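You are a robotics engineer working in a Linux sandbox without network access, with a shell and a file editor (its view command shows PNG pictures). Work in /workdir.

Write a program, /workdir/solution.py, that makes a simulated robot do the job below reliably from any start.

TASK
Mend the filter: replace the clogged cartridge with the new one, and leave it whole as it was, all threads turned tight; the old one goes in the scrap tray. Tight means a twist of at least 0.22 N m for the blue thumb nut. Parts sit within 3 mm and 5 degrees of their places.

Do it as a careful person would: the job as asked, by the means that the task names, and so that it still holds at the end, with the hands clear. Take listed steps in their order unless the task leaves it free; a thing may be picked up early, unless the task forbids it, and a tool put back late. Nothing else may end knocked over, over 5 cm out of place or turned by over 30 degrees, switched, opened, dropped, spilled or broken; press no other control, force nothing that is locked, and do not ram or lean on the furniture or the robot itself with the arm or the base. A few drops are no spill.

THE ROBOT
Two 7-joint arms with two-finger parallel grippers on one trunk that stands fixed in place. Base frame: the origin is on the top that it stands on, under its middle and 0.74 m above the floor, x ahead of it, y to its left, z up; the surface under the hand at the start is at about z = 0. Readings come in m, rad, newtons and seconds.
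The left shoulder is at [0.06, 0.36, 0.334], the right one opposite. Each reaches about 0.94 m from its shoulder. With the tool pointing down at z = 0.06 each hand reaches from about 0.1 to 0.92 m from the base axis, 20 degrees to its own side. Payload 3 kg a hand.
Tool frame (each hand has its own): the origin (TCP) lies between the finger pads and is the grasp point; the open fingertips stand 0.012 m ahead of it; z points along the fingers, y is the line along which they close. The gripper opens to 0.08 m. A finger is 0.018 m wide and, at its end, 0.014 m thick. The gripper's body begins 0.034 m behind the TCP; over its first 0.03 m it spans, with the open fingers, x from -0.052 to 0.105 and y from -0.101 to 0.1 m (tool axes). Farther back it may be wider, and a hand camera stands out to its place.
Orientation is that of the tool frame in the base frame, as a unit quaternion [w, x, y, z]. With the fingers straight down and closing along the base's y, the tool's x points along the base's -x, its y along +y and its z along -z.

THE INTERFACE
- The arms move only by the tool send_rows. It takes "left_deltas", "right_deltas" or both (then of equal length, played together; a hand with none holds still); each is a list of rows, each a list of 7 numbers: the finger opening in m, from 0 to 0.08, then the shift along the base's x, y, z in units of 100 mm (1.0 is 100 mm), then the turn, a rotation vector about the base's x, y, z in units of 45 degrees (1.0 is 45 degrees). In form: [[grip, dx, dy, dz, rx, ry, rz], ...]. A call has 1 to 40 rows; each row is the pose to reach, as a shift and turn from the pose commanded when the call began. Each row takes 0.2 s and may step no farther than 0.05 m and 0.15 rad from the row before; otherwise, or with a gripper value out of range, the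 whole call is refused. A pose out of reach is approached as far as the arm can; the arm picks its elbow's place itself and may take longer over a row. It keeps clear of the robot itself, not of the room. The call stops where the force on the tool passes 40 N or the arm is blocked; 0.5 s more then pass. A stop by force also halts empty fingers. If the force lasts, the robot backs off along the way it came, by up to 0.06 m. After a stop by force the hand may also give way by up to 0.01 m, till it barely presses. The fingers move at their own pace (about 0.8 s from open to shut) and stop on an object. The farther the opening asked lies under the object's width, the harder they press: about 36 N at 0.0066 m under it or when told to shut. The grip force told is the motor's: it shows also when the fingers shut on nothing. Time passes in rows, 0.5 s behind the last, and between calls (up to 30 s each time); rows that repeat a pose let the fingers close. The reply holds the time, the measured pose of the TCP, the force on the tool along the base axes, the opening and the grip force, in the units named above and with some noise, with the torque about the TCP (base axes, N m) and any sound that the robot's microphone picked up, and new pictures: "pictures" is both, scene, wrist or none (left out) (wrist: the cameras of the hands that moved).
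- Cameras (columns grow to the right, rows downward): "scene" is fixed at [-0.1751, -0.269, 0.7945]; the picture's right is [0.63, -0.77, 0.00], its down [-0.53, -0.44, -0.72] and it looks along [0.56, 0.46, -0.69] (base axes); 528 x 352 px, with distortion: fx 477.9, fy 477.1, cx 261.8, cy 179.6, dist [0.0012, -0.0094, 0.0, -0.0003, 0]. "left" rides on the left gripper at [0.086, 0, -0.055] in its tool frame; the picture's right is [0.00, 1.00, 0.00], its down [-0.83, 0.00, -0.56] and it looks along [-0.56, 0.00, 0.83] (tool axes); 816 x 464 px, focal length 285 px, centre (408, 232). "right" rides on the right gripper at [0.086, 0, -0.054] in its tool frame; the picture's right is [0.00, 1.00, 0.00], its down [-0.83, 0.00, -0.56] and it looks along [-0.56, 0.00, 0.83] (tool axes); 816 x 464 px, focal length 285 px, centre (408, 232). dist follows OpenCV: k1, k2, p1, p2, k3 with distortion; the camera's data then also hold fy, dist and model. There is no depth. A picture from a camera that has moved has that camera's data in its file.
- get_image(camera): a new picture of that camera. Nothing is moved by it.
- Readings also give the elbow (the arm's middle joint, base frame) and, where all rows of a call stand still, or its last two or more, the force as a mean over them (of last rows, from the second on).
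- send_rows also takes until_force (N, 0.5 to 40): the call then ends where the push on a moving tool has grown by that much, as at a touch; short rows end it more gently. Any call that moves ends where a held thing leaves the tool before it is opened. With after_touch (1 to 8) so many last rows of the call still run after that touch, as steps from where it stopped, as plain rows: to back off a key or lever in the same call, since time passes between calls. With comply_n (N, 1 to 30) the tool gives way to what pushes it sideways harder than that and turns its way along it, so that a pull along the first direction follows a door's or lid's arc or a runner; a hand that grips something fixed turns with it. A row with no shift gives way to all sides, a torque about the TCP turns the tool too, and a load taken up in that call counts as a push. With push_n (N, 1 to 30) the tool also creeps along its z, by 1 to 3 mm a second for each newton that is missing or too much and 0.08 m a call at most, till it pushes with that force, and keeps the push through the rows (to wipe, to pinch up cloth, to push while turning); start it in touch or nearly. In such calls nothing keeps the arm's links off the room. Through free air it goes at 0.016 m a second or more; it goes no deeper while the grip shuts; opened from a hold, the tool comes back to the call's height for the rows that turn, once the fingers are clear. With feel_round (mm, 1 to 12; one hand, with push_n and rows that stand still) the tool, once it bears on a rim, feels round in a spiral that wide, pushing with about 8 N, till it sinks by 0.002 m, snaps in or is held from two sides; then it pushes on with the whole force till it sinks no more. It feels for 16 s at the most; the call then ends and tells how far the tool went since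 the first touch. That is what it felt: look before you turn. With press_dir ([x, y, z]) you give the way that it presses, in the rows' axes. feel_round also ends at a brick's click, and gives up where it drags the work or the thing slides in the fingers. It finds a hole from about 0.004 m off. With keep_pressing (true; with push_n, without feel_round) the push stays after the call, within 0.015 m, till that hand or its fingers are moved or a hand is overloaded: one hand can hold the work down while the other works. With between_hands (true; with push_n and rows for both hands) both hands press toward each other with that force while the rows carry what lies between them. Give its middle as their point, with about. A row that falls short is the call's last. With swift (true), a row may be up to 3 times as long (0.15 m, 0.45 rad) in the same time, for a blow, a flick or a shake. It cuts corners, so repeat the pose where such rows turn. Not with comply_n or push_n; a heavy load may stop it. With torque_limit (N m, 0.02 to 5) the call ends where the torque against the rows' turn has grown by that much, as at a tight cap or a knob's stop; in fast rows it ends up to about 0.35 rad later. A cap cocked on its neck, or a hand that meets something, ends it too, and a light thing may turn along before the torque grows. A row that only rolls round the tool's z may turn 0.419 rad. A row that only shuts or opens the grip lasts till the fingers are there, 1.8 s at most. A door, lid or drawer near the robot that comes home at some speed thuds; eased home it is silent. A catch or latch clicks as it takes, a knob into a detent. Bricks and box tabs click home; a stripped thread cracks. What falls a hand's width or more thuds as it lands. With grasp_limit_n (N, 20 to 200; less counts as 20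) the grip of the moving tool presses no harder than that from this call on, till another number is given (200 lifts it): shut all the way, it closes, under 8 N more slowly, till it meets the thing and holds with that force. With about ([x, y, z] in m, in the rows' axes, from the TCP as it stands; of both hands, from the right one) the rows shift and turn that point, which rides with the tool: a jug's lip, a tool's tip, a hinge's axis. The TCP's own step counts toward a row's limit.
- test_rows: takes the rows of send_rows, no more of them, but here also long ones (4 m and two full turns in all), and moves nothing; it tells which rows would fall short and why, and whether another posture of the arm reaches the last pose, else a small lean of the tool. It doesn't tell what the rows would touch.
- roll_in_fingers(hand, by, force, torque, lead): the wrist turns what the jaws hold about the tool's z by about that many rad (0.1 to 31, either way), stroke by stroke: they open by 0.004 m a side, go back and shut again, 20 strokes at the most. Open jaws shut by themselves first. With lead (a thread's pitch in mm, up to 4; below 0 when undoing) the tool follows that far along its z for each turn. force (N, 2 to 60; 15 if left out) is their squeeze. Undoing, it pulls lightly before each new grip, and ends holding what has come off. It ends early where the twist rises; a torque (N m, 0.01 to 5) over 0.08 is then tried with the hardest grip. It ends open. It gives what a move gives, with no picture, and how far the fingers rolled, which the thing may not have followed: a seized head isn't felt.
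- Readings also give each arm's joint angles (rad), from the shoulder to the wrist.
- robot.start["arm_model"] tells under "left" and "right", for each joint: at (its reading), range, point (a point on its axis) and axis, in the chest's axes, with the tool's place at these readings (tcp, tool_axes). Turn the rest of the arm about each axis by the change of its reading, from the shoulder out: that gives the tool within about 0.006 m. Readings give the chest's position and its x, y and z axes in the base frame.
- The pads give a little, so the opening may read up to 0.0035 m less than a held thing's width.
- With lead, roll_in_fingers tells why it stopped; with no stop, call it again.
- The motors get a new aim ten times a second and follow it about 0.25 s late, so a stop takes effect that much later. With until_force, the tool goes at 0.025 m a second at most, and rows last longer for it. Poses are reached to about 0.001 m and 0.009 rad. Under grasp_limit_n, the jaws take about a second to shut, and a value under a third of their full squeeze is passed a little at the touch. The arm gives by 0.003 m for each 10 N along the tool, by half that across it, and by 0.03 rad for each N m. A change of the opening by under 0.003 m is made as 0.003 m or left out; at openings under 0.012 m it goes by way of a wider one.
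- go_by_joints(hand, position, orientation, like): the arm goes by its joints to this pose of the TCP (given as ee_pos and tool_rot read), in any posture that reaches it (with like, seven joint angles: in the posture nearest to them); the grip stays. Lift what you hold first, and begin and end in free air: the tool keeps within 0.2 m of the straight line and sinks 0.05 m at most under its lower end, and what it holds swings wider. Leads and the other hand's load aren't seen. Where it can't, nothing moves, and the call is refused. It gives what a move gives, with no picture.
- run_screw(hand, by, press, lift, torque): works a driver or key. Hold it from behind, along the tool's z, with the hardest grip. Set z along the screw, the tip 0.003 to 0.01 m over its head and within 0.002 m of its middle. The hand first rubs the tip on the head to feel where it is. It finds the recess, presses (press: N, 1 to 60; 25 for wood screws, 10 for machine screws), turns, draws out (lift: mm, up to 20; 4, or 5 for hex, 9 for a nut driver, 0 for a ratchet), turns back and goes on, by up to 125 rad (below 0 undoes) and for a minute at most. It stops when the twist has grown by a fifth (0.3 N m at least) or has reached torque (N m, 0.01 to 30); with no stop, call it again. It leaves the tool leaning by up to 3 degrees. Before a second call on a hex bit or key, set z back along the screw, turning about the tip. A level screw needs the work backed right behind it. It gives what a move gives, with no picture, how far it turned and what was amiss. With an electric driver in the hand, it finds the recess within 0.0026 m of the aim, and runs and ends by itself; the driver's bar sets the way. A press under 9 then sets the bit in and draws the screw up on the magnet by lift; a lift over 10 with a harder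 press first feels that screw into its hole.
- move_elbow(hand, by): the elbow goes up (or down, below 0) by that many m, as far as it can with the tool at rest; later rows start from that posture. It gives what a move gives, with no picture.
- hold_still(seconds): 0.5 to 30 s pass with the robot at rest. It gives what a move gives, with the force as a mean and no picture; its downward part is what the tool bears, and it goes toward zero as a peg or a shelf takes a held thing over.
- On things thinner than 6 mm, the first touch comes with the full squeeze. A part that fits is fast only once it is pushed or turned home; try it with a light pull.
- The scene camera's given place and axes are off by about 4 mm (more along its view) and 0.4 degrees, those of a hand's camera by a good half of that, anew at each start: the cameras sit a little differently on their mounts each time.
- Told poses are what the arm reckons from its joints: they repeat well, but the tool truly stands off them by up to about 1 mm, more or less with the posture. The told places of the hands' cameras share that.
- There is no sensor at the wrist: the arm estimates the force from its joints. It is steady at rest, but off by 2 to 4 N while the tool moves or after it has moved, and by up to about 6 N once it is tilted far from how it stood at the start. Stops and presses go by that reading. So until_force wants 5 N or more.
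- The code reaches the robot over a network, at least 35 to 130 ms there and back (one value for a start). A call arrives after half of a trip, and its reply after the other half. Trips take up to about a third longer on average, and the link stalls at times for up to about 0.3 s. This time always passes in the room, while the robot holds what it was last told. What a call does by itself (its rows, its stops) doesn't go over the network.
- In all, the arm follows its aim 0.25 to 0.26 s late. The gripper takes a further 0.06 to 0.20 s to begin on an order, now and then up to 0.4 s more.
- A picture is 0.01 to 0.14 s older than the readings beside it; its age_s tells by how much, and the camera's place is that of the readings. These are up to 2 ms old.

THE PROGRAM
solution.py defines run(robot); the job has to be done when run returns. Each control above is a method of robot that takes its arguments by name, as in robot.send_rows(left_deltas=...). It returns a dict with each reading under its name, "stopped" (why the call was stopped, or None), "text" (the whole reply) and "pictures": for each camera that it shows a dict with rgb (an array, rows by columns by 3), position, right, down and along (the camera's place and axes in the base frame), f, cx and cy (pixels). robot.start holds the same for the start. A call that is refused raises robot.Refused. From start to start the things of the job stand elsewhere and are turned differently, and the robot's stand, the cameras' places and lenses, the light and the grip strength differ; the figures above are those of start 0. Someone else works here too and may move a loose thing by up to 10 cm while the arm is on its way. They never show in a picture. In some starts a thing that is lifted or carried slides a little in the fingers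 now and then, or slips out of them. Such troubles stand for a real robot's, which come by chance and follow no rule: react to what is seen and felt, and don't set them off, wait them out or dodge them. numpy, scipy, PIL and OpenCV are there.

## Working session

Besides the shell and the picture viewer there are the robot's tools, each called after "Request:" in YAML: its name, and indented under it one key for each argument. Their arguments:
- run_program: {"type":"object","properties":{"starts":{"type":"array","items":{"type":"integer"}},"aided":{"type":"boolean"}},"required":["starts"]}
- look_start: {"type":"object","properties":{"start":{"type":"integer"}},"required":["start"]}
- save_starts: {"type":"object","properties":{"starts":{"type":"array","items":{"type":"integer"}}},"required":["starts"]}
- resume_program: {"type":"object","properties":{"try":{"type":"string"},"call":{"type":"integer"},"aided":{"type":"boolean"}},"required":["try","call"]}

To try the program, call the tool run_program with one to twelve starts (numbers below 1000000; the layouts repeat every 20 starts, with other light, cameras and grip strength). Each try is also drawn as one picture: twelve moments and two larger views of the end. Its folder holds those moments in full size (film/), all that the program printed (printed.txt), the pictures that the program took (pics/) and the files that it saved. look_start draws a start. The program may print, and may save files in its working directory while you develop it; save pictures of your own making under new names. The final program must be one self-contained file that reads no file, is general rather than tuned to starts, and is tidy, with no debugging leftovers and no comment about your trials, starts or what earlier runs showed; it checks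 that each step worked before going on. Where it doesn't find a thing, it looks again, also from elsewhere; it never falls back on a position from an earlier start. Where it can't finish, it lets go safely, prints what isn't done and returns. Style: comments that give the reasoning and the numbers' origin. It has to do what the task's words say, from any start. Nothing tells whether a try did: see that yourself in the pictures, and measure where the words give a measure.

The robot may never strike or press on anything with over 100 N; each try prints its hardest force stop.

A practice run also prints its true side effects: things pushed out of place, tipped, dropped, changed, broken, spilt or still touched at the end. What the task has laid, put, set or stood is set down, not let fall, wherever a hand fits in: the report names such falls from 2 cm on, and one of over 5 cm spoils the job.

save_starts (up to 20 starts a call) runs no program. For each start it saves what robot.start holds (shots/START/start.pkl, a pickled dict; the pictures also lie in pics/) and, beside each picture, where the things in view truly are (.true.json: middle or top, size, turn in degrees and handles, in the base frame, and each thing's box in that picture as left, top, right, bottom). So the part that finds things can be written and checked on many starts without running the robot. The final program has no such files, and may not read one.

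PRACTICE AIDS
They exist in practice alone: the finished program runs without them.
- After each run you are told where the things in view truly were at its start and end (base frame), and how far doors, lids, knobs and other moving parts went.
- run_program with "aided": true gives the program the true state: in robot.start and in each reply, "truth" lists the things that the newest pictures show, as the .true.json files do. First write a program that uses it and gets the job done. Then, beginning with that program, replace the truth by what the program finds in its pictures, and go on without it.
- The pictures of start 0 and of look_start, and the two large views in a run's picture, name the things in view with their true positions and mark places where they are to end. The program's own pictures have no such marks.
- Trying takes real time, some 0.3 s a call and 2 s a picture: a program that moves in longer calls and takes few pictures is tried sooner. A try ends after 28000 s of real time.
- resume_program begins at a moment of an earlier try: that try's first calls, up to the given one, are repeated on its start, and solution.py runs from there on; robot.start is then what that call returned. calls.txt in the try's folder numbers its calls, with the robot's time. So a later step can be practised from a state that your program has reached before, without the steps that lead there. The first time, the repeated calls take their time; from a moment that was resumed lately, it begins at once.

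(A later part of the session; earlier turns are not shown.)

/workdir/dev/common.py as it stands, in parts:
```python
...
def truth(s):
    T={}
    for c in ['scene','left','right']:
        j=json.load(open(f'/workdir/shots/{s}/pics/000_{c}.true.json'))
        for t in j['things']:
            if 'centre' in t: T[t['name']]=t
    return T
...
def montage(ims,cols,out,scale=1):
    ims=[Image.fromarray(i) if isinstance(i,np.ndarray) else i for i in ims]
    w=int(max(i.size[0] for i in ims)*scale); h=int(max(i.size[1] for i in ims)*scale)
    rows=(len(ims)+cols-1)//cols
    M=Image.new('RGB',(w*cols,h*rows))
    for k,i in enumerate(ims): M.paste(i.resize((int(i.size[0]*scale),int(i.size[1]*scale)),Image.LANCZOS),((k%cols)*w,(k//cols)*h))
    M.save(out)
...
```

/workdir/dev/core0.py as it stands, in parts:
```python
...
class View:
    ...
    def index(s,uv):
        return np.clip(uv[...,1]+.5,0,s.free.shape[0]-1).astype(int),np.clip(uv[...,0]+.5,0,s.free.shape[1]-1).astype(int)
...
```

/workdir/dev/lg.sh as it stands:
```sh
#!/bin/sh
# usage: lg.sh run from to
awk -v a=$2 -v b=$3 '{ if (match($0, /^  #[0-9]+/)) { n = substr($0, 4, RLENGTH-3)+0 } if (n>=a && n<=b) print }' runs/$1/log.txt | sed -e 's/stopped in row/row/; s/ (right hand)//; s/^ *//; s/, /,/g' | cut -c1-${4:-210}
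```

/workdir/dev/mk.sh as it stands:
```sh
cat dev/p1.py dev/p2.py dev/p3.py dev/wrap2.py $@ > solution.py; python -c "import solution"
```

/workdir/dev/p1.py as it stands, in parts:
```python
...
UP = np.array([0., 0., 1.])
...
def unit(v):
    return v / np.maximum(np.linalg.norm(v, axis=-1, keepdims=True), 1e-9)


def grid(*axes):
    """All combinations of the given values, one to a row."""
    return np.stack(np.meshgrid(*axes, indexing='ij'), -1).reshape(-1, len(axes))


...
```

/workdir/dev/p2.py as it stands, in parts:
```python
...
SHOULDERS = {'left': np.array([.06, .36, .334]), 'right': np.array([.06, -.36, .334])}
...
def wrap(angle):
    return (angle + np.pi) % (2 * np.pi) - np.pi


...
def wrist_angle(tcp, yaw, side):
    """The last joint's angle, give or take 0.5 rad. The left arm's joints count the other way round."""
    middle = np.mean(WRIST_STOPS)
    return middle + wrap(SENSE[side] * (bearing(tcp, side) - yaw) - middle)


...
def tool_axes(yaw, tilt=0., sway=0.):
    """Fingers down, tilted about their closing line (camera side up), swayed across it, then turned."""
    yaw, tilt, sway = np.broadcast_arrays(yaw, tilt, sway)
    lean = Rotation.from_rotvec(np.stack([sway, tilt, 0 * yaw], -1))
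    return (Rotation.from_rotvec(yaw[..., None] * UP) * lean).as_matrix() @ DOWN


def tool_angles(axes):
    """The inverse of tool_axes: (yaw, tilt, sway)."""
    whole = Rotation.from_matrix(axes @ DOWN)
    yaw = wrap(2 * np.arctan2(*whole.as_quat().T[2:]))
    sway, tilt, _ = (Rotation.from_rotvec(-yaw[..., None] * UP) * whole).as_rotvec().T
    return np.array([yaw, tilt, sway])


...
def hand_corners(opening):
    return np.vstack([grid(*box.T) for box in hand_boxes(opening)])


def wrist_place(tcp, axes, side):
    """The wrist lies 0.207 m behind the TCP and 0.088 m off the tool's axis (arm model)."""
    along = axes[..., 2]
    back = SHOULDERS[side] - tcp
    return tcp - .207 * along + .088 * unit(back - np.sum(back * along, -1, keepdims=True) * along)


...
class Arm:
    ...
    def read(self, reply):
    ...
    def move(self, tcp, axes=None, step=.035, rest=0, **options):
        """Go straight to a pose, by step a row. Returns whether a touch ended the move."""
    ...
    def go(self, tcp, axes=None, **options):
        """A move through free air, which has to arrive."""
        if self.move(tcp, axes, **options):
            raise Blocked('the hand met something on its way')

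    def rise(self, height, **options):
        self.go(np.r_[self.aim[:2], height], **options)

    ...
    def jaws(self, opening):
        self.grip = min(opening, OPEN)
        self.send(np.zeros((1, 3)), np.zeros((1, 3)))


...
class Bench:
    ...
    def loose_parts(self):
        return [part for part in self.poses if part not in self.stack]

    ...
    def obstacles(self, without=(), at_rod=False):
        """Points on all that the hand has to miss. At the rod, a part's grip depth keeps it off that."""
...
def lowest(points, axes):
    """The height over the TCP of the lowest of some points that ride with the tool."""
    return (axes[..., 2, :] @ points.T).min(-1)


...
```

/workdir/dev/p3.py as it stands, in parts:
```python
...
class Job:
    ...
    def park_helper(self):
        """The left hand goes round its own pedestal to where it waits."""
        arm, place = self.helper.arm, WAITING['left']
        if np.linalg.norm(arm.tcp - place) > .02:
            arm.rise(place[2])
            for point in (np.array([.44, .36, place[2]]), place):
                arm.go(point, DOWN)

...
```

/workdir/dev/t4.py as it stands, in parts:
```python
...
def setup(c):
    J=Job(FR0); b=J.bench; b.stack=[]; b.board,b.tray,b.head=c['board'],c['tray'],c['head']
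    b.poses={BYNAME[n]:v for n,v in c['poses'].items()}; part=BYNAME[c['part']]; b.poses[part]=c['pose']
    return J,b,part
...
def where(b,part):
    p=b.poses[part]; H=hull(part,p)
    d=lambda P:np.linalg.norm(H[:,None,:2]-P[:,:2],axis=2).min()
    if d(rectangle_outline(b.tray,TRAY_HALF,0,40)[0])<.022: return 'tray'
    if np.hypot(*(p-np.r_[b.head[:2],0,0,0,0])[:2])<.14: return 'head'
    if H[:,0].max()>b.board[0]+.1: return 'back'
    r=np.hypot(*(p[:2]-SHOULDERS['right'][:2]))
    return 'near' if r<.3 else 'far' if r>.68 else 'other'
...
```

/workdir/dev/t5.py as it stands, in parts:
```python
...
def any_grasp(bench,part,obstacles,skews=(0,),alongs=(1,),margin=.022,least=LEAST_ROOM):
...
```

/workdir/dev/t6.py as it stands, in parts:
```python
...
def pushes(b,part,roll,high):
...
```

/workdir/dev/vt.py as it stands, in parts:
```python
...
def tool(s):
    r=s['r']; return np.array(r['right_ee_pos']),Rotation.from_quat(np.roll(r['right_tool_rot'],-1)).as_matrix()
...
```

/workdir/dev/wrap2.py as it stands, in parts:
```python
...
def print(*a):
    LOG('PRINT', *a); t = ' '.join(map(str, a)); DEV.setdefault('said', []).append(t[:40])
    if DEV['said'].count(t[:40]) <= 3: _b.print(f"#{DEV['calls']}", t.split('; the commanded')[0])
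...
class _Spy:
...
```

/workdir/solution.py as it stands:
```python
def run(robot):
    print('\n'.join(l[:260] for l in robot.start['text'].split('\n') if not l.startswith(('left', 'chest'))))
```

View /workdir/dev/a.png

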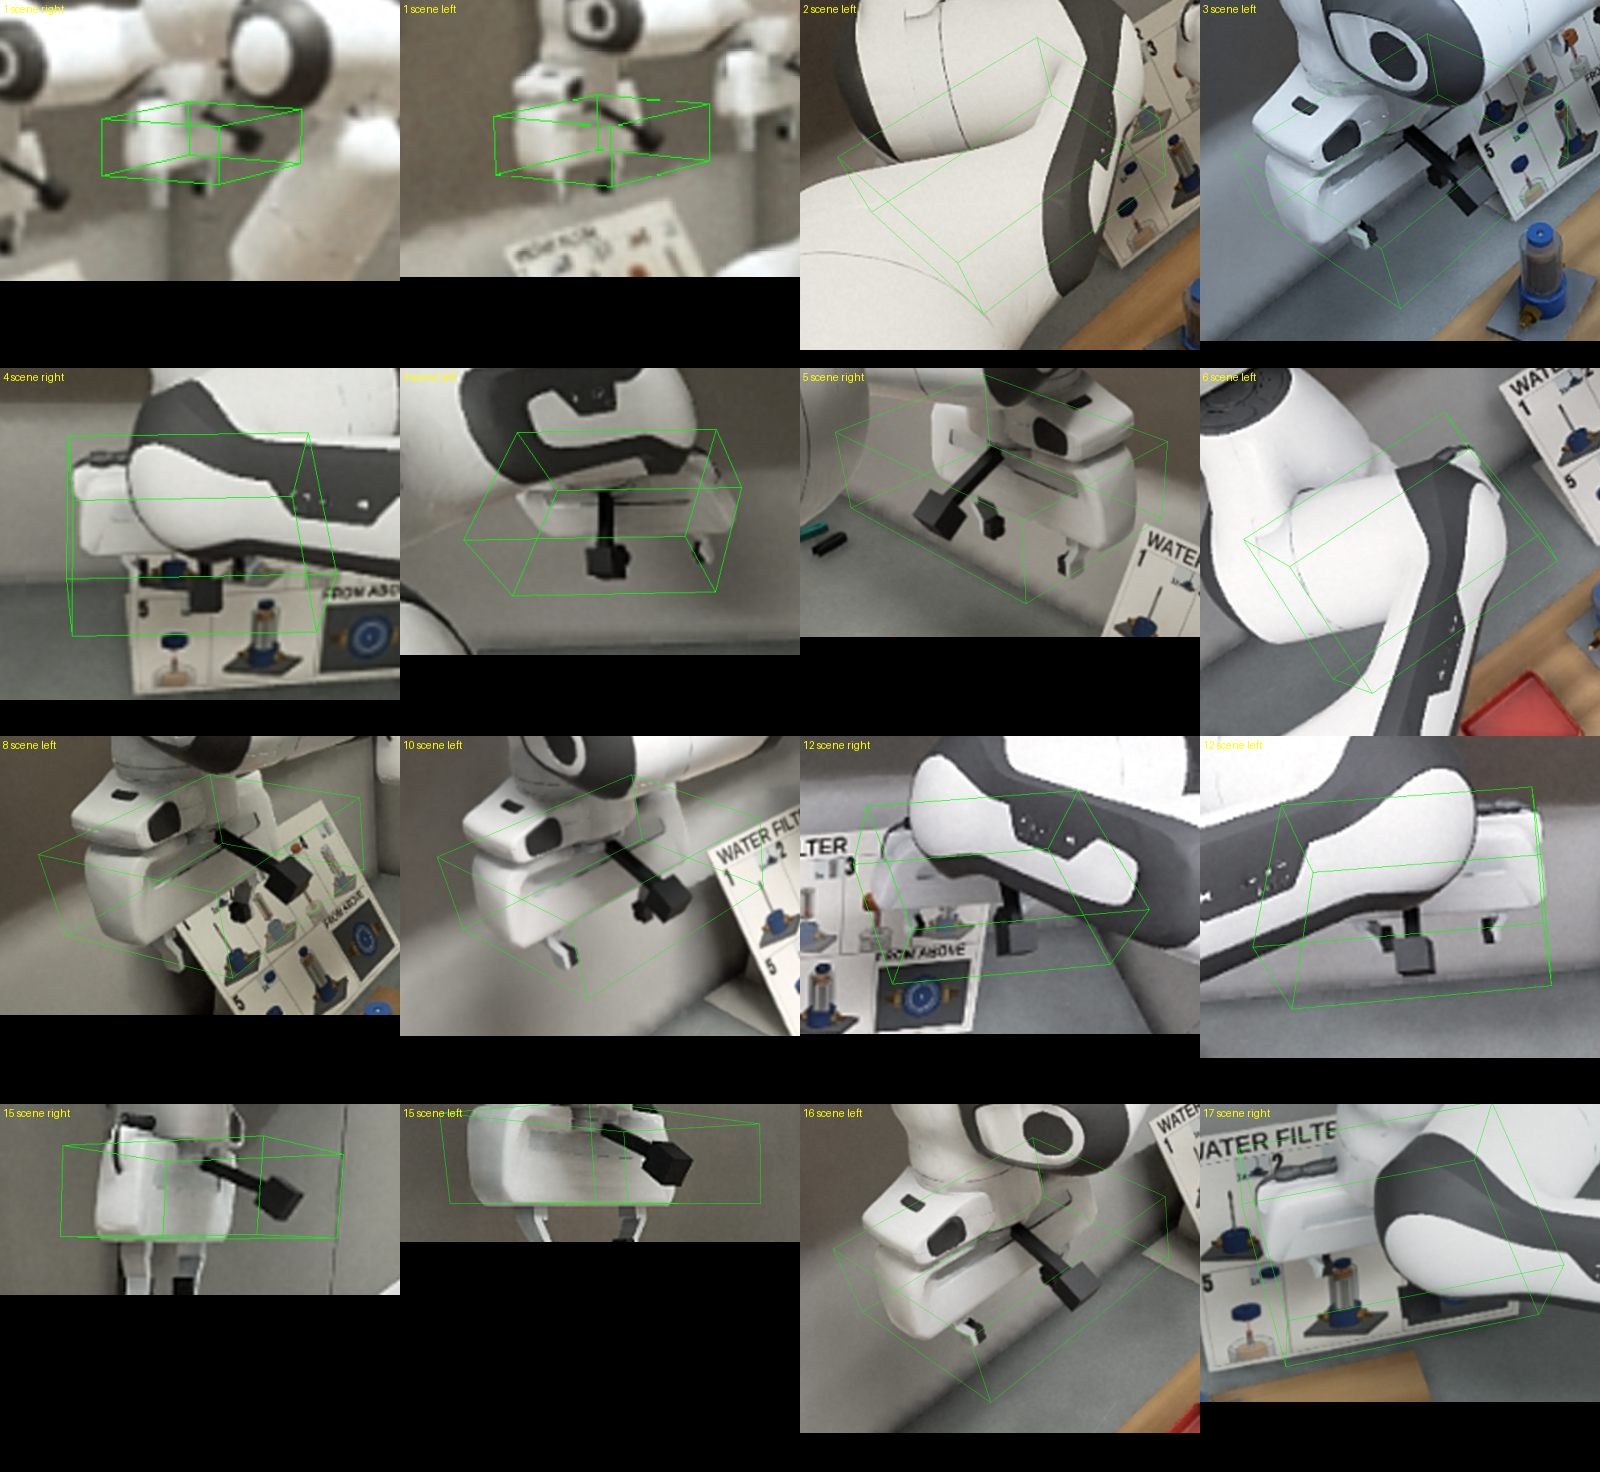

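```bash
cd /workdir && cat > dev/t7.py <<'E'
import sys,time; sys.path.insert(0,'dev')
import vt, t5, t6
from t6 import *
def shape(back):
    def hand_boxes(opening):
        half = opening / 2
        return np.array([[(-.009, -half - .016, -.012), (.009, half + .016, .012)],
                     [(-.012, -half - .032, -.034), (.012, half + .032, -.012)],
                     [(-back, -.101, -.105), (back, .101, -.034)],
                     [(0, -.02, -.105), (.105, .02, -.034)],
                     [(-.075, -.1, -.26), (.075, .1, -.105)]])
    return hand_boxes
ALL=dict(margin=.008,skews=(0,20,-20,40,-40),alongs=(1,0))
def trial(name,pk,kw):
    C=Counter(); t0=time.time(); left=[]
    for c in bad:
        J,b,part=setup(c); O=b.obstacles(b.loose_parts())
        if any_grasp(b,part,O,**kw): continue
        for q in list(pushes(b,part,*pk)) if pk else ():
            b.poses[part]=q
            if any_grasp(b,part,O,**kw): break
        else:
            b.poses[part]=c['pose']; C[SHORT[part.name]+' '+where(b,part)]+=1; left.append(c)
    print(name,sum(C.values()),'of',len(bad),sorted(C.items()),round(time.time()-t0),flush=True)
    return left
if __name__=='__main__':
  for back in (.052,.035):
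    vt.hand_boxes=shape(back)
    trial(f'{back} plain',None,{}); trial(f'{back} all',None,ALL); trial(f'{back} push',(1,1),{}); trial(f'{back} push+all',(1,1),ALL)
  vt.reachable=lambda tcp,axes,side:np.ones(len(tcp),bool)
  trial('no reach limit all',None,ALL)
E
python dev/t7.py
```

```text
0.052 plain 139 of 159 [('dome back', 12), ('dome head', 4), ('dome tray', 3), ('new back', 9), ('new head', 4), ('new near', 7), ('new other', 2), ('nut head', 5), ('nut near', 1), ('nut other', 1), ('old back', 11), ('old far', 8), ('old head', 18), ('old near', 1), ('old other', 6), ('old tray', 42), ('plate back', 1), ('plate head', 2), ('plate other', 2)] 1
0.052 all 74 of 159 [('dome back', 8), ('dome head', 2), ('new back', 9), ('new head', 2), ('new near', 1), ('new other', 1), ('nut head', 4), ('nut near', 1), ('old back', 9), ('old far', 7), ('old head', 8), ('old other', 3), ('old tray', 15), ('plate back', 1), ('plate head', 1), ('plate other', 2)] 4
0.052 push 56 of 159 [('dome back', 3), ('new back', 1), ('new head', 2), ('new near', 1), ('new other', 1), ('nut head', 3), ('nut near', 1), ('old back', 7), ('old far', 7), ('old head', 7), ('old other', 2), ('old tray', 19), ('plate head', 1), ('plate other', 1)] 24
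0.052 push+all 36 of 159 [('dome back', 2), ('new back', 1), ('new head', 2), ('new other', 1), ('nut head', 3), ('nut near', 1), ('old back', 6), ('old far', 7), ('old head', 4), ('old tray', 7), ('plate head', 1), ('plate other', 1)] 20
0.035 plain 123 of 159 [('dome back', 9), ('dome head', 2), ('dome tray', 3), ('new back', 9), ('new head', 3), ('new near', 5), ('new other', 2), ('nut head', 4), ('nut other', 1), ('old back', 10), ('old far', 7), ('old head', 14), ('old near', 1), ('old other', 6), ('old tray', 42), ('plate back', 1), ('plate head', 2), ('plate other', 2)] 1
0.035 all 60 of 159 [('dome back', 7), ('new back', 5), ('new head', 2), ('new other', 1), ('nut head', 4), ('old back', 6), ('old far', 7), ('old head', 8), ('old other', 2), ('old tray', 14), ('plate back', 1), ('plate head', 1), ('plate other', 2)] 3
0.035 push 47 of 159 [('dome back', 3), ('new back', 1), ('new head', 2), ('new near', 1), ('new other', 1), ('nut head', 3), ('old back', 4), ('old far', 7), ('old head', 6), ('old other', 1), ('old tray', 17), ('plate head', 1)] 23
0.035 push+all 25 of 159 [('dome back', 2), ('new head', 1), ('new other', 1), ('nut head', 3), ('old back', 4), ('old far', 6), ('old head', 4), ('old tray', 3), ('plate head', 1)] 16
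no reach limit all 38 of 159 [('dome back', 7), ('new back', 5), ('new head', 1), ('new other', 1), ('nut head', 2), ('old back', 2), ('old far', 1), ('old head', 6), ('old other', 2), ('old tray', 8), ('plate back', 1), ('plate other', 2)] 2
```

```bash
cd /workdir && cat > dev/x_shape.py <<'E'


def run(robot):
    job = Job(_Spy(robot)); arm = job.arm
    arm.rise(.32); job.park_helper()
    arm.go(np.array([.46, -.2, .3]), tool_axes(0.)); arm.jaws(.004)
    for yaw, tilt, sway in ((0, 0, 0), (-180, 45, 0), (-180, 55, 0), (-180, 65, 0), (-180, 75, 0), (0, -30, 0), (0, -45, 0), (0, 0, 35), (0, 0, -35)):
        ax = tool_axes(*np.radians([yaw, tilt, sway]))
        try:
            arm.go(np.array([.46, -.07, .25]), tool_axes(np.radians(yaw))) if abs(wrap(tool_angles(arm.axes)[0] - np.radians(yaw))) > 1 else None
            arm.go(np.array([.46, -.07, .2]), ax); arm.go(np.array([.46, -.07, .08]))
            t = arm.move(np.array([.46, -.07, .0]), step=.003, until_force=6)
            low = lambda P: round(-1000 * lowest(np.array(P), arm.axes), 1)
            _b.print(yaw, tilt, sway, t, 'tcp over board', round((arm.tcp[2] - .009) * 1000, 1), 'pads', low(hand_corners(.004)[:8]), 'body52', low(grid([-.052, .105], [-.101, .101], [-.034])), 'body35', low(grid([-.035, .035], [-.101, .101], [-.034])), 'wrist z', round(wrist_place(arm.tcp, arm.axes, 'right')[2], 3))
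            arm.rise(.2)
        except Setback as e: _b.print(yaw, tilt, sway, e)
E
sh dev/mk.sh dev/x_shape.py; python - <<'E'
import sys; sys.path.insert(0,'/workdir/dev')
from common import *
for s in (3,16,0):
    T=truth(s); print(s,{k:v['centre'] for k,v in T.items() if 'filter' in k or 'new' in k})
E
```

```text
3 {'filter head': [0.406, 0.194, 0.092], 'new cartridge': [0.413, -0.06, 0.048], 'filter dome': [0.406, 0.194, 0.108], 'filter leaflet': [0.634, -0.134, 0.133], 'filter board': [0.358, 0.172, 0.005]}
16 {'filter head': [0.355, 0.144, 0.092], 'new cartridge': [0.287, -0.03, 0.048], 'filter dome': [0.355, 0.144, 0.108], 'filter leaflet': [0.577, -0.081, 0.133], 'filter board': [0.321, 0.18, 0.005]}
0 {'filter head': [0.294, 0.206, 0.092], 'new cartridge': [0.319, -0.058, 0.048], 'filter dome': [0.294, 0.206, 0.108], 'filter board': [0.321, 0.23, 0.005], 'filter leaflet': [0.59, 0.04, 0.133]}
```

```bash
cd /workdir && cat > dev/x_shape.py <<'E'


def run(robot):
    job = Job(_Spy(robot)); arm = job.arm
    arm.rise(.32); job.park_helper()
    P = lambda z: np.array([.54, -.31, z])
    arm.go(np.array([.4, -.31, .3]), tool_axes(0.)); arm.jaws(.004)
    for yaw, tilt, sway in ((0, 0, 0), (-20, -30, 0), (-20, -45, 0), (70, 0, -35), (160, 0, 0), (160, 45, 0), (160, 55, 0), (160, 65, 0)):
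        ax = tool_axes(*np.radians([yaw, tilt, sway]))
        try:
            if abs(wrap(tool_angles(arm.axes)[0] - np.radians(yaw))) > 1:
                arm.go(P(.2), tool_axes(tool_angles(arm.axes)[0])); arm.go(P(.2), tool_axes(np.radians(yaw)))
            arm.go(P(.2), ax); arm.go(P(.08))
            t = arm.move(P(0), step=.003, until_force=6)
            low = lambda Q: round(-1000 * lowest(np.array(Q), arm.axes), 1)
            _b.print(yaw, tilt, sway, t, 'tcp', round(arm.tcp[2] * 1000, 1), 'pads', low(hand_corners(.004)[:8]), 'body52', low(grid([-.052, .105], [-.101, .101], [-.034])), 'body35', low(grid([-.035, .035], [-.101, .101], [-.034])), 'wrist', wrist_place(arm.tcp, arm.axes, 'right').round(3))
            arm.rise(.2)
        except Setback as e: _b.print(yaw, tilt, sway, e)
E
sh dev/mk.sh dev/x_shape.py
```

```text
(no output)
```

Request:
run_program:
  starts: [0]
  aided: true

```text
start 0: the program ran to its end; ended at 31 s after 18 calls; force stops 0; side effects: pressed on wall left with the arm or base; picture: runs/028_start0/film.png
truly, at the start (base frame, m): filter head middle [0.294, 0.206, 0.092], turned -81.0 degrees; new cartridge middle [0.319, -0.058, 0.048], turned 34.0 degrees; pressure plate middle [0.294, 0.206, 0.143], turned -81.0 degrees; filter dome middle [0.294, 0.206, 0.108], turned -81.0 degrees; blue thumb nut middle [0.294, 0.206, 0.164], turned -81.0 degrees; clogged cartridge middle [0.294, 0.206, 0.098], turned -81.0 degrees; scrap tray top [0.321, 0.455, 0.013], turned 90.0 degrees; scrap tray middle [0.321, 0.455, 0.024], turned -90.0 degrees; filter board middle [0.321, 0.23, 0.005], turned -90.0 degrees; filter leaflet middle [0.59, 0.04, 0.133], turned -90.0 degrees
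truly, at the end (base frame, m): filter head middle [0.294, 0.206, 0.092], turned -81.0 degrees; new cartridge middle [0.319, -0.058, 0.048], turned 34.0 degrees; pressure plate middle [0.294, 0.206, 0.143], turned -81.0 degrees; filter dome middle [0.294, 0.206, 0.108], turned -81.0 degrees; blue thumb nut middle [0.294, 0.206, 0.164], turned -81.0 degrees; clogged cartridge middle [0.294, 0.206, 0.098], turned -81.0 degrees; scrap tray top [0.321, 0.455, 0.013], turned 90.0 degrees; filter leaflet middle [0.59, 0.04, 0.133], turned -90.0 degrees; folded orange t-shirt middle [0.301, 0.89, 0.031], turned -89.0 degrees; scrap tray middle [0.321, 0.455, 0.024], turned -90.0 degrees; folded orange t-shirt middle [0.311, 0.894, 0.01], turned -91.0 degrees; black peg middle [0.557, 0.84, 0.008], turned -82.0 degrees; teal peg middle [0.557, 0.905, 0.008], turned -96.0 degrees
0 0 0 True tcp 12.5 pads 12.0 body52 -34.0 body35 -34.0 wrist [ 0.453 -0.319  0.22 ]
-20 -30 0 stopped in row 4 (right hand): the arm was blocked (forearm on something outside); the commanded pose is now the measured one
-20 -45 0 stopped in row 2 (right hand): the arm was blocked (forearm on something outside); the commanded pose is now the measured one
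70 0 -35 stopped in row 5 (right hand): the arm was blocked (forearm on something outside); the commanded pose is now the measured one
160 0 0 stopped in row 2 (right hand): the arm was blocked (forearm on something outside); the commanded pose is now the measured one
160 45 0 stopped in row 2 (right hand): the arm was blocked (forearm on something outside); the commanded pose is now the measured one
160 55 0 stopped in row 2 (right hand): the arm was blocked (forearm on something outside); the commanded pose is now the measured one
160 65 0 stopped in row 1 (right hand): the arm was blocked (forearm on something outside); the commanded pose is now the measured one
```

View /workdir/runs/028_start0/film.png

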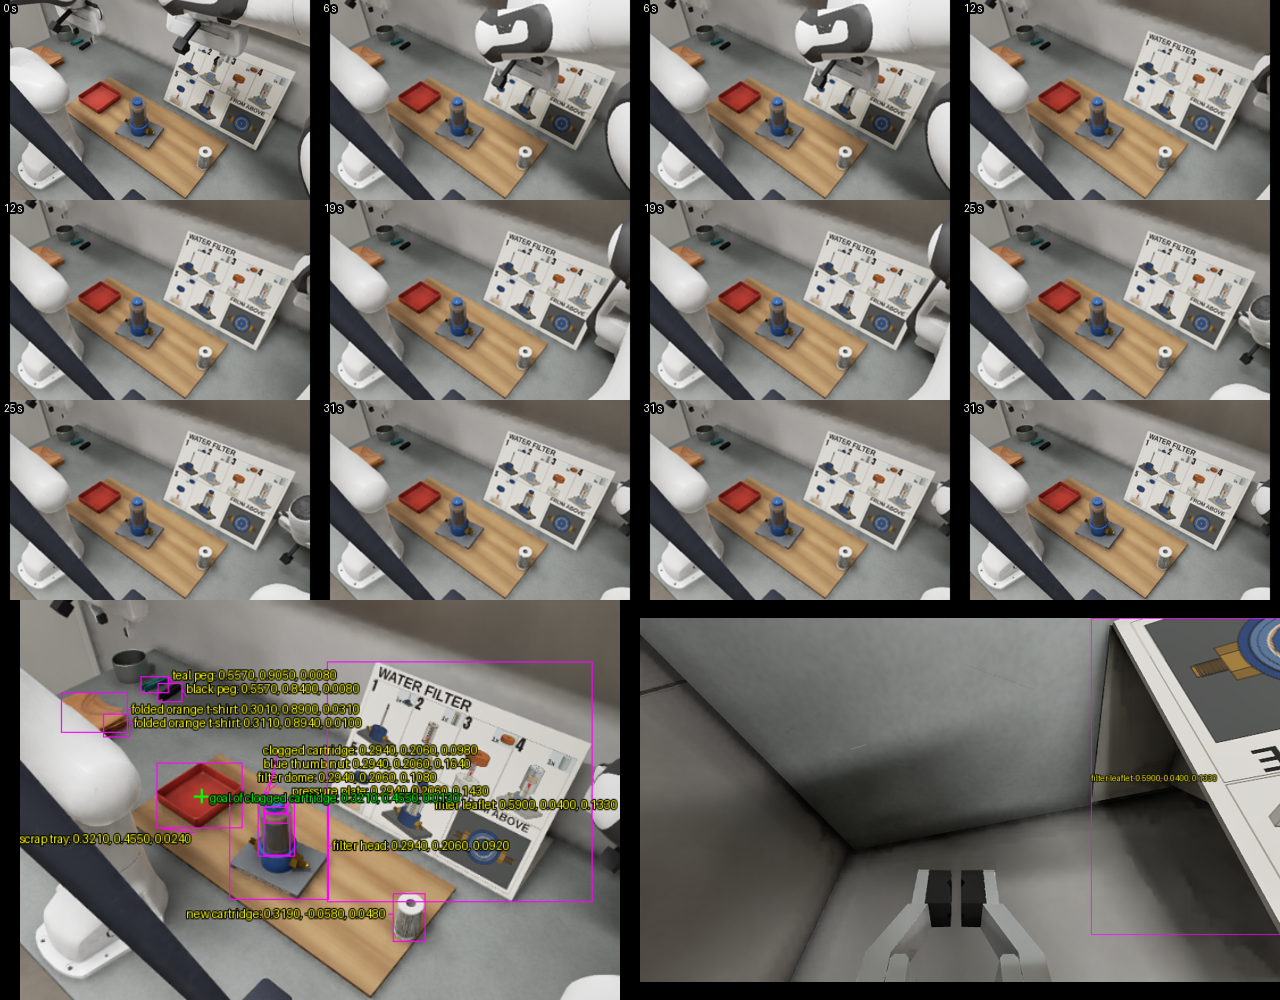

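```bash
cd /workdir && sh dev/lg.sh 028_start0 1 20 220; python - <<'E'
import sys; sys.path.insert(0,'/workdir/dev')
from vt import *
# elbow's y in all saved shots, by layout
from collections import defaultdict
D=defaultdict(list)
for f in sorted(glob.glob('/workdir/runs/02[013]_*/shot_*.pkl')):
    s=pickle.load(open(f,'rb')); r=s['r']; n=int(f.split('start')[1].split('/')[0])%20
    D[n].append((r['right_elbow'][1],*np.round(r['right_ee_pos'],2),*np.degrees(tool_angles(tool(s)[1])).round(),*r['right_elbow'],*r['right_joint angles'][:3]))
for n in sorted(D): print(n,len(D[n]),[float(x) for x in min(D[n])])
E
```

```text
#1 t=1/1 r go<rise p=[335.4,8.6,319.1] F=[1.1,-1.3,2.1] Tz=-0.15 w=0.0799 q4=2.38 q7=0.88
#2 t=2/2 l go<rise<park_helper p=[289.8,423.7,320.2] F=[-1.6,-0.4,0.2] Tz=0.07 w=0.0799 q4=2.93 q7=0.04
#3 t=4/3 l go<park_helper p=[439.9,360.0,319.7] F=[-0.3,0.1,-0.8] Tz=-0.02 w=0.0799 q4=2.61 q7=0.16
#4 t=6/4 l go<park_helper p=[359.3,680.2,320.3] F=[-0.5,-0.5,-0.6] Tz=0.03 w=0.0799 q4=2.42 q7=-0.49
#5 t=9/6 r go p=[399.8,-310.4,300.1] F=[0.7,-0.5,1.0] Tz=-0.18 w=0.0799 q4=2.74 q7=0.28
#6 t=10/7 r jaws p=[399.8,-310.2,300.0] F=[1.7,-0.8,0.9] Tz=-0.14 w=0.0044 q4=2.74 q7=0.28
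#7 t=12/8 r go p=[539.9,-309.6,199.4] F=[0.3,-1.2,1.5] Tz=-0.04 w=0.0044 q4=2.44 q7=0.10
#8 t=13/9 r go p=[540.1,-310.6,79.2] F=[1.1,-2.1,1.2] Tz=0.02 w=0.0044 q4=2.45 q7=-0.06
#9 t=19/13 r  p=[540.3,-309.6,12.5] F=[1.2,-0.5,2.7] Tz=-0.04 w=0.0044 q4=2.39 q7=-0.14 row 25: the force on the tool changed by as much as was asked
#10 t=21/14 r go<rise p=[539.6,-310.2,199.8] F=[0.8,-0.7,1.1] Tz=-0.13 w=0.0044 q4=2.44 q7=0.10
#11 t=22/15 r go p=[539.9,-309.9,199.9] F=[-0.5,-1.4,1.8] Tz=-0.05 w=0.0044 q4=2.61 q7=1.49
#12 t=25/17 r go p=[542.1,-304.2,101.1] F=[-2.3,-1.4,1.7] Tz=-0.03 w=0.0044 q4=2.47 q7=2.07 the right forearm leant on something,up to 529 N hardest press of base,trunk or arm so far: 513 N row 4: the arm was blocked (fo
#13 t=26/18 r go p=[541.7,-301.3,104.8] F=[-0.9,-2.3,0.8] Tz=0.03 w=0.0044 q4=2.48 q7=2.07 the right forearm leant on something,up to 45 N hardest press of base,trunk or arm so far: 513 N row 2: the arm was blocked (fore
#14 t=28/19 r go p=[540.6,-307.5,178.3] F=[0.4,-2.6,1.4] Tz=-0.07 w=0.0044 q4=2.50 q7=0.87 the right forearm leant on something,up to 39 N hardest press of base,trunk or arm so far: 513 N row 5: the arm was blocked (fore
#15 t=28/19 r go p=[540.6,-306.5,179.3] F=[0.3,-2.6,2.5] Tz=-0.21 w=0.0044 q4=2.49 q7=0.86 the right forearm leant on something,up to 29 N hardest press of base,trunk or arm so far: 513 N row 2: the arm was blocked (fore
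#16 t=29/20 r go p=[540.3,-305.4,180.0] F=[1.3,-1.2,2.1] Tz=-0.12 w=0.0044 q4=2.49 q7=0.85 the right forearm leant on something,up to 30 N hardest press of base,trunk or arm so far: 513 N row 2: the arm was blocked (fore
#17 t=30/20 r go p=[540.1,-305.1,181.2] F=[0.9,-2.0,1.6] Tz=-0.06 w=0.0044 q4=2.49 q7=0.85 the right forearm leant on something,up to 34 N hardest press of base,trunk or arm so far: 513 N row 2: the arm was blocked (fore
#18 t=31/21 r go p=[540.1,-304.2,182.2] F=[1.1,-2.2,0.9] Tz=-0.03 w=0.0044 q4=2.49 q7=0.84 the right forearm leant on something,up to 30 N hardest press of base,trunk or arm so far: 513 N row 1: the arm was blocked (fore
0 92 [-0.3691, 0.32, -0.06, 0.21, 101.0, -0.0, -0.0, 0.07, -0.3691, 0.66, 1.011, -0.258, -0.159]
1 151 [-0.5138, 0.33, -0.09, 0.21, 0.0, -0.0, 0.0, 0.1999, -0.5138, 0.586, 1.927, -0.747, -1.203]
2 142 [-0.502, 0.36, -0.24, 0.21, 73.0, -0.0, 0.0, 0.027, -0.502, 0.626, 0.967, -0.632, -0.695]
3 42 [-0.3212, 0.41, -0.06, 0.21, 92.0, 0.0, 0.0, 0.1069, -0.3212, 0.655, 0.728, -0.066, -0.024]
4 72 [-0.4371, 0.35, -0.17, 0.21, 84.0, 0.0, -0.0, 0.0491, -0.4371, 0.651, 0.958, -0.447, -0.443]
5 92 [-0.451, 0.44, -0.27, 0.21, 65.0, -0.0, -0.0, 0.0721, -0.451, 0.6481, 0.986, -0.396, -0.812]
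6 56 [-0.459, 0.39, 0.0, 0.18, -81.0, -0.0, -0.0, 0.328, -0.459, 0.4932, -0.649, 1.04, 1.555]
7 320 [-0.678, 0.37, -0.29, 0.21, 0.0, 0.0, 0.0, 0.0911, -0.678, 0.4041, -1.723, 1.429, 1.883]
8 54 [-0.4761, 0.36, -0.2, 0.21, 80.0, -0.0, -0.0, 0.057, -0.4761, 0.639, 1.086, -0.531, -0.667]
9 52 [-0.4329, 0.39, -0.23, 0.21, 73.0, -0.0, 0.0, 0.0431, -0.4329, 0.652, 0.81, -0.429, -0.478]
10 52 [-0.4698, 0.34, -0.17, 0.21, 86.0, -0.0, 0.0, 0.0611, -0.4698, 0.642, 1.136, -0.522, -0.614]
11 120 [-0.4381, 0.41, -0.3, 0.21, 62.0, -0.0, 0.0, 0.0349, -0.4381, 0.65, 0.691, -0.433, -0.562]
12 55 [-0.3901, 0.44, -0.27, 0.21, 64.0, 0.0, 0.0, 0.06, -0.3901, 0.6589, 0.529, -0.288, -0.325]
13 174 [-0.621, 0.38, -0.34, 0.21, -176.0, 0.0, 0.0, 0.0109, -0.621, 0.5248, -2.046, 1.035, 1.997]
14 54 [-0.4129, 0.4, -0.23, 0.21, 72.0, -0.0, 0.0, 0.0408, -0.4129, 0.656, 0.686, -0.389, -0.356]
15 55 [-0.3812, 0.43, -0.24, 0.21, 70.0, -0.0, -0.0, 0.0559, -0.3812, 0.66, 0.499, -0.291, -0.199]
16 110 [-0.5139, 0.36, -0.08, 0.21, 105.0, -0.0, -0.0, 0.2423, -0.5139, 0.557, -1.044, 0.846, 1.794]
17 67 [-0.4499, 0.35, -0.22, 0.21, 77.0, -0.0, 0.0, 0.0089, -0.4499, 0.644, 0.759, -0.546, -0.374]
18 75 [-0.521, 0.35, -0.23, 0.21, 76.0, -0.0, 0.0, 0.0432, -0.521, 0.6179, 1.096, -0.67, -0.791]
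19 92 [-0.575, 0.41, -0.17, 0.21, 79.0, 0.0, -0.0, 0.1888, -0.575, 0.544, -1.354, 0.911, 1.82]
```

```bash
cd /workdir && cat > dev/t8.py <<'E'
import sys; sys.path.insert(0,'dev')
from vt import *
R=[]
for f in sorted(glob.glob('/workdir/runs/0[12][0-9]_*/shot_*.pkl')):
    run=f.split('/')[-2]
    if run[:3]<'014': continue
    s=pickle.load(open(f,'rb')); r=s['r']
    R.append(dict(run=run,call=s.get('call',0),tcp=np.array(r['right_ee_pos']),axes=tool(s)[1],q=np.array(r['right_joint angles']),elbow=np.array(r['right_elbow']),who=os.path.basename(f)[9:-4]))
pickle.dump(R,open('dev/postures.pkl','wb')); print(len(R))
E
python dev/t8.py; cat > dev/t9.py <<'E'
import sys; sys.path.insert(0,'dev')
from vt import *
R=pickle.load(open('dev/postures.pkl','rb'))
def bends(tcp,axes,side='right'):
    out=wrist_place(tcp,axes,side)-SHOULDERS[side]; span=np.linalg.norm(out,axis=-1)
    pitch=np.arcsin(out[...,2]/span)-np.arccos(np.clip((span**2+.393**2-.327**2)/(2*span*.393),-1,1))-.21
    ahead=unit(out*[1,1,0]); a=axes[...,2]
    under=np.sin(pitch)[...,None]*ahead-np.cos(pitch)[...,None]*UP
    return np.sum(a*under,-1),np.sum(a*np.cross(UP,ahead),-1)
def swivel(r):
    w=wrist_place(r['tcp'],r['axes'],'right')-SHOULDERS['right']; e=r['elbow']-SHOULDERS['right']; u=unit(w); l=unit(np.cross(UP,u)); 
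    return np.degrees(np.arctan2(e@l,e@np.cross(u,l)))
if __name__=='__main__':
  rows=[]
  for r in R:
    b,l=bends(r['tcp'],r['axes']); y,t,s=tool_angles(r['axes'])
    rows.append((np.degrees(np.arcsin(b)),np.degrees(np.arcsin(l)),np.degrees(np.hypot(t,s)),swivel(r),np.degrees(r['q'][4]),np.degrees(r['q'][5]),np.degrees(r['q'][6]-wrist_angle(r['tcp'],y,'right')),r['elbow'][1],r['elbow'][2]))
  rows=np.array(rows)
  import matplotlib; matplotlib.use('Agg'); import matplotlib.pyplot as plt
  f,ax=plt.subplots(2,3,figsize=(16,9)); ax=ax.ravel()
  for a,(i,j,k,t) in zip(ax,((0,1,3,'b,l: swivel'),(0,1,4,'b,l: q5'),(0,1,6,'b,l: q7err'),(3,7,8,'swivel, elbow y: z'),(0,5,3,'b,q6: swivel'),(4,6,3,'q5,q7err: swivel'))):
    c=a.scatter(rows[:,i],rows[:,j],c=rows[:,k],s=8,cmap='coolwarm'); a.set_title(t); f.colorbar(c)
  f.tight_layout(); f.savefig('dev/a.png',dpi=90)
E
python dev/t9.py
```

```text
3818Traceback (most recent call last):
  File "/workdir/dev/t9.py", line 19, in <module>
    import matplotlib; matplotlib.use('Agg'); import matplotlib.pyplot as plt
    ^^^^^^^^^^^^^^^^^
ModuleNotFoundError: No module named 'matplotlib'
```

```bash
cd /workdir && cat >> dev/common.py <<'E'
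def scatter(x,y,c,title,size=(520,420)):
    im=Image.new('RGB',size,'white'); d=ImageDraw.Draw(im); x,y,c=map(np.asarray,(x,y,c))
    X=lambda v:40+(v-x.min())/np.ptp(x)*(size[0]-55); Y=lambda v:size[1]-25-(v-y.min())/np.ptp(y)*(size[1]-50)
    for v in np.linspace(x.min(),x.max(),7): d.line([X(v),20,X(v),size[1]-25],fill=(225,225,225)); d.text((X(v)-12,size[1]-20),f'{v:.3g}',fill='black')
    for v in np.linspace(y.min(),y.max(),7): d.line([40,Y(v),size[0]-15,Y(v)],fill=(225,225,225)); d.text((2,Y(v)-5),f'{v:.3g}',fill='black')
    m=np.abs(c).max()
    for k in np.argsort(np.abs(c)):
        t=c[k]/m; col=(int(200+55*t) if t>0 else int(200*(1+t)),int(200*(1-abs(t))),int(200-55*t) if t<0 else int(200*(1-t)))
        d.ellipse([X(x[k])-2,Y(y[k])-2,X(x[k])+2,Y(y[k])+2],fill=col)
    d.text((45,4),f'{title} (red +{m:.3g}, blue -)',fill='black'); return im
E
python - <<'E'
s=open('/workdir/dev/t9.py').read()
s=s[:s.index("  import matplotlib")]+"""  montage([scatter(rows[:,i],rows[:,j],rows[:,k],t) for i,j,k,t in ((0,1,3,'b,l: swivel'),(0,1,4,'b,l: q5'),(0,1,6,'b,l: q7err'),(3,7,4,'swivel, elbow y: q5'),(0,5,3,'b,q6: swivel'),(4,6,3,'q5,q7err: swivel'))],3,'dev/a.png')
"""
open('/workdir/dev/t9.py','w').write(s)
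E
python dev/t9.py
```

```text
(no output)
```

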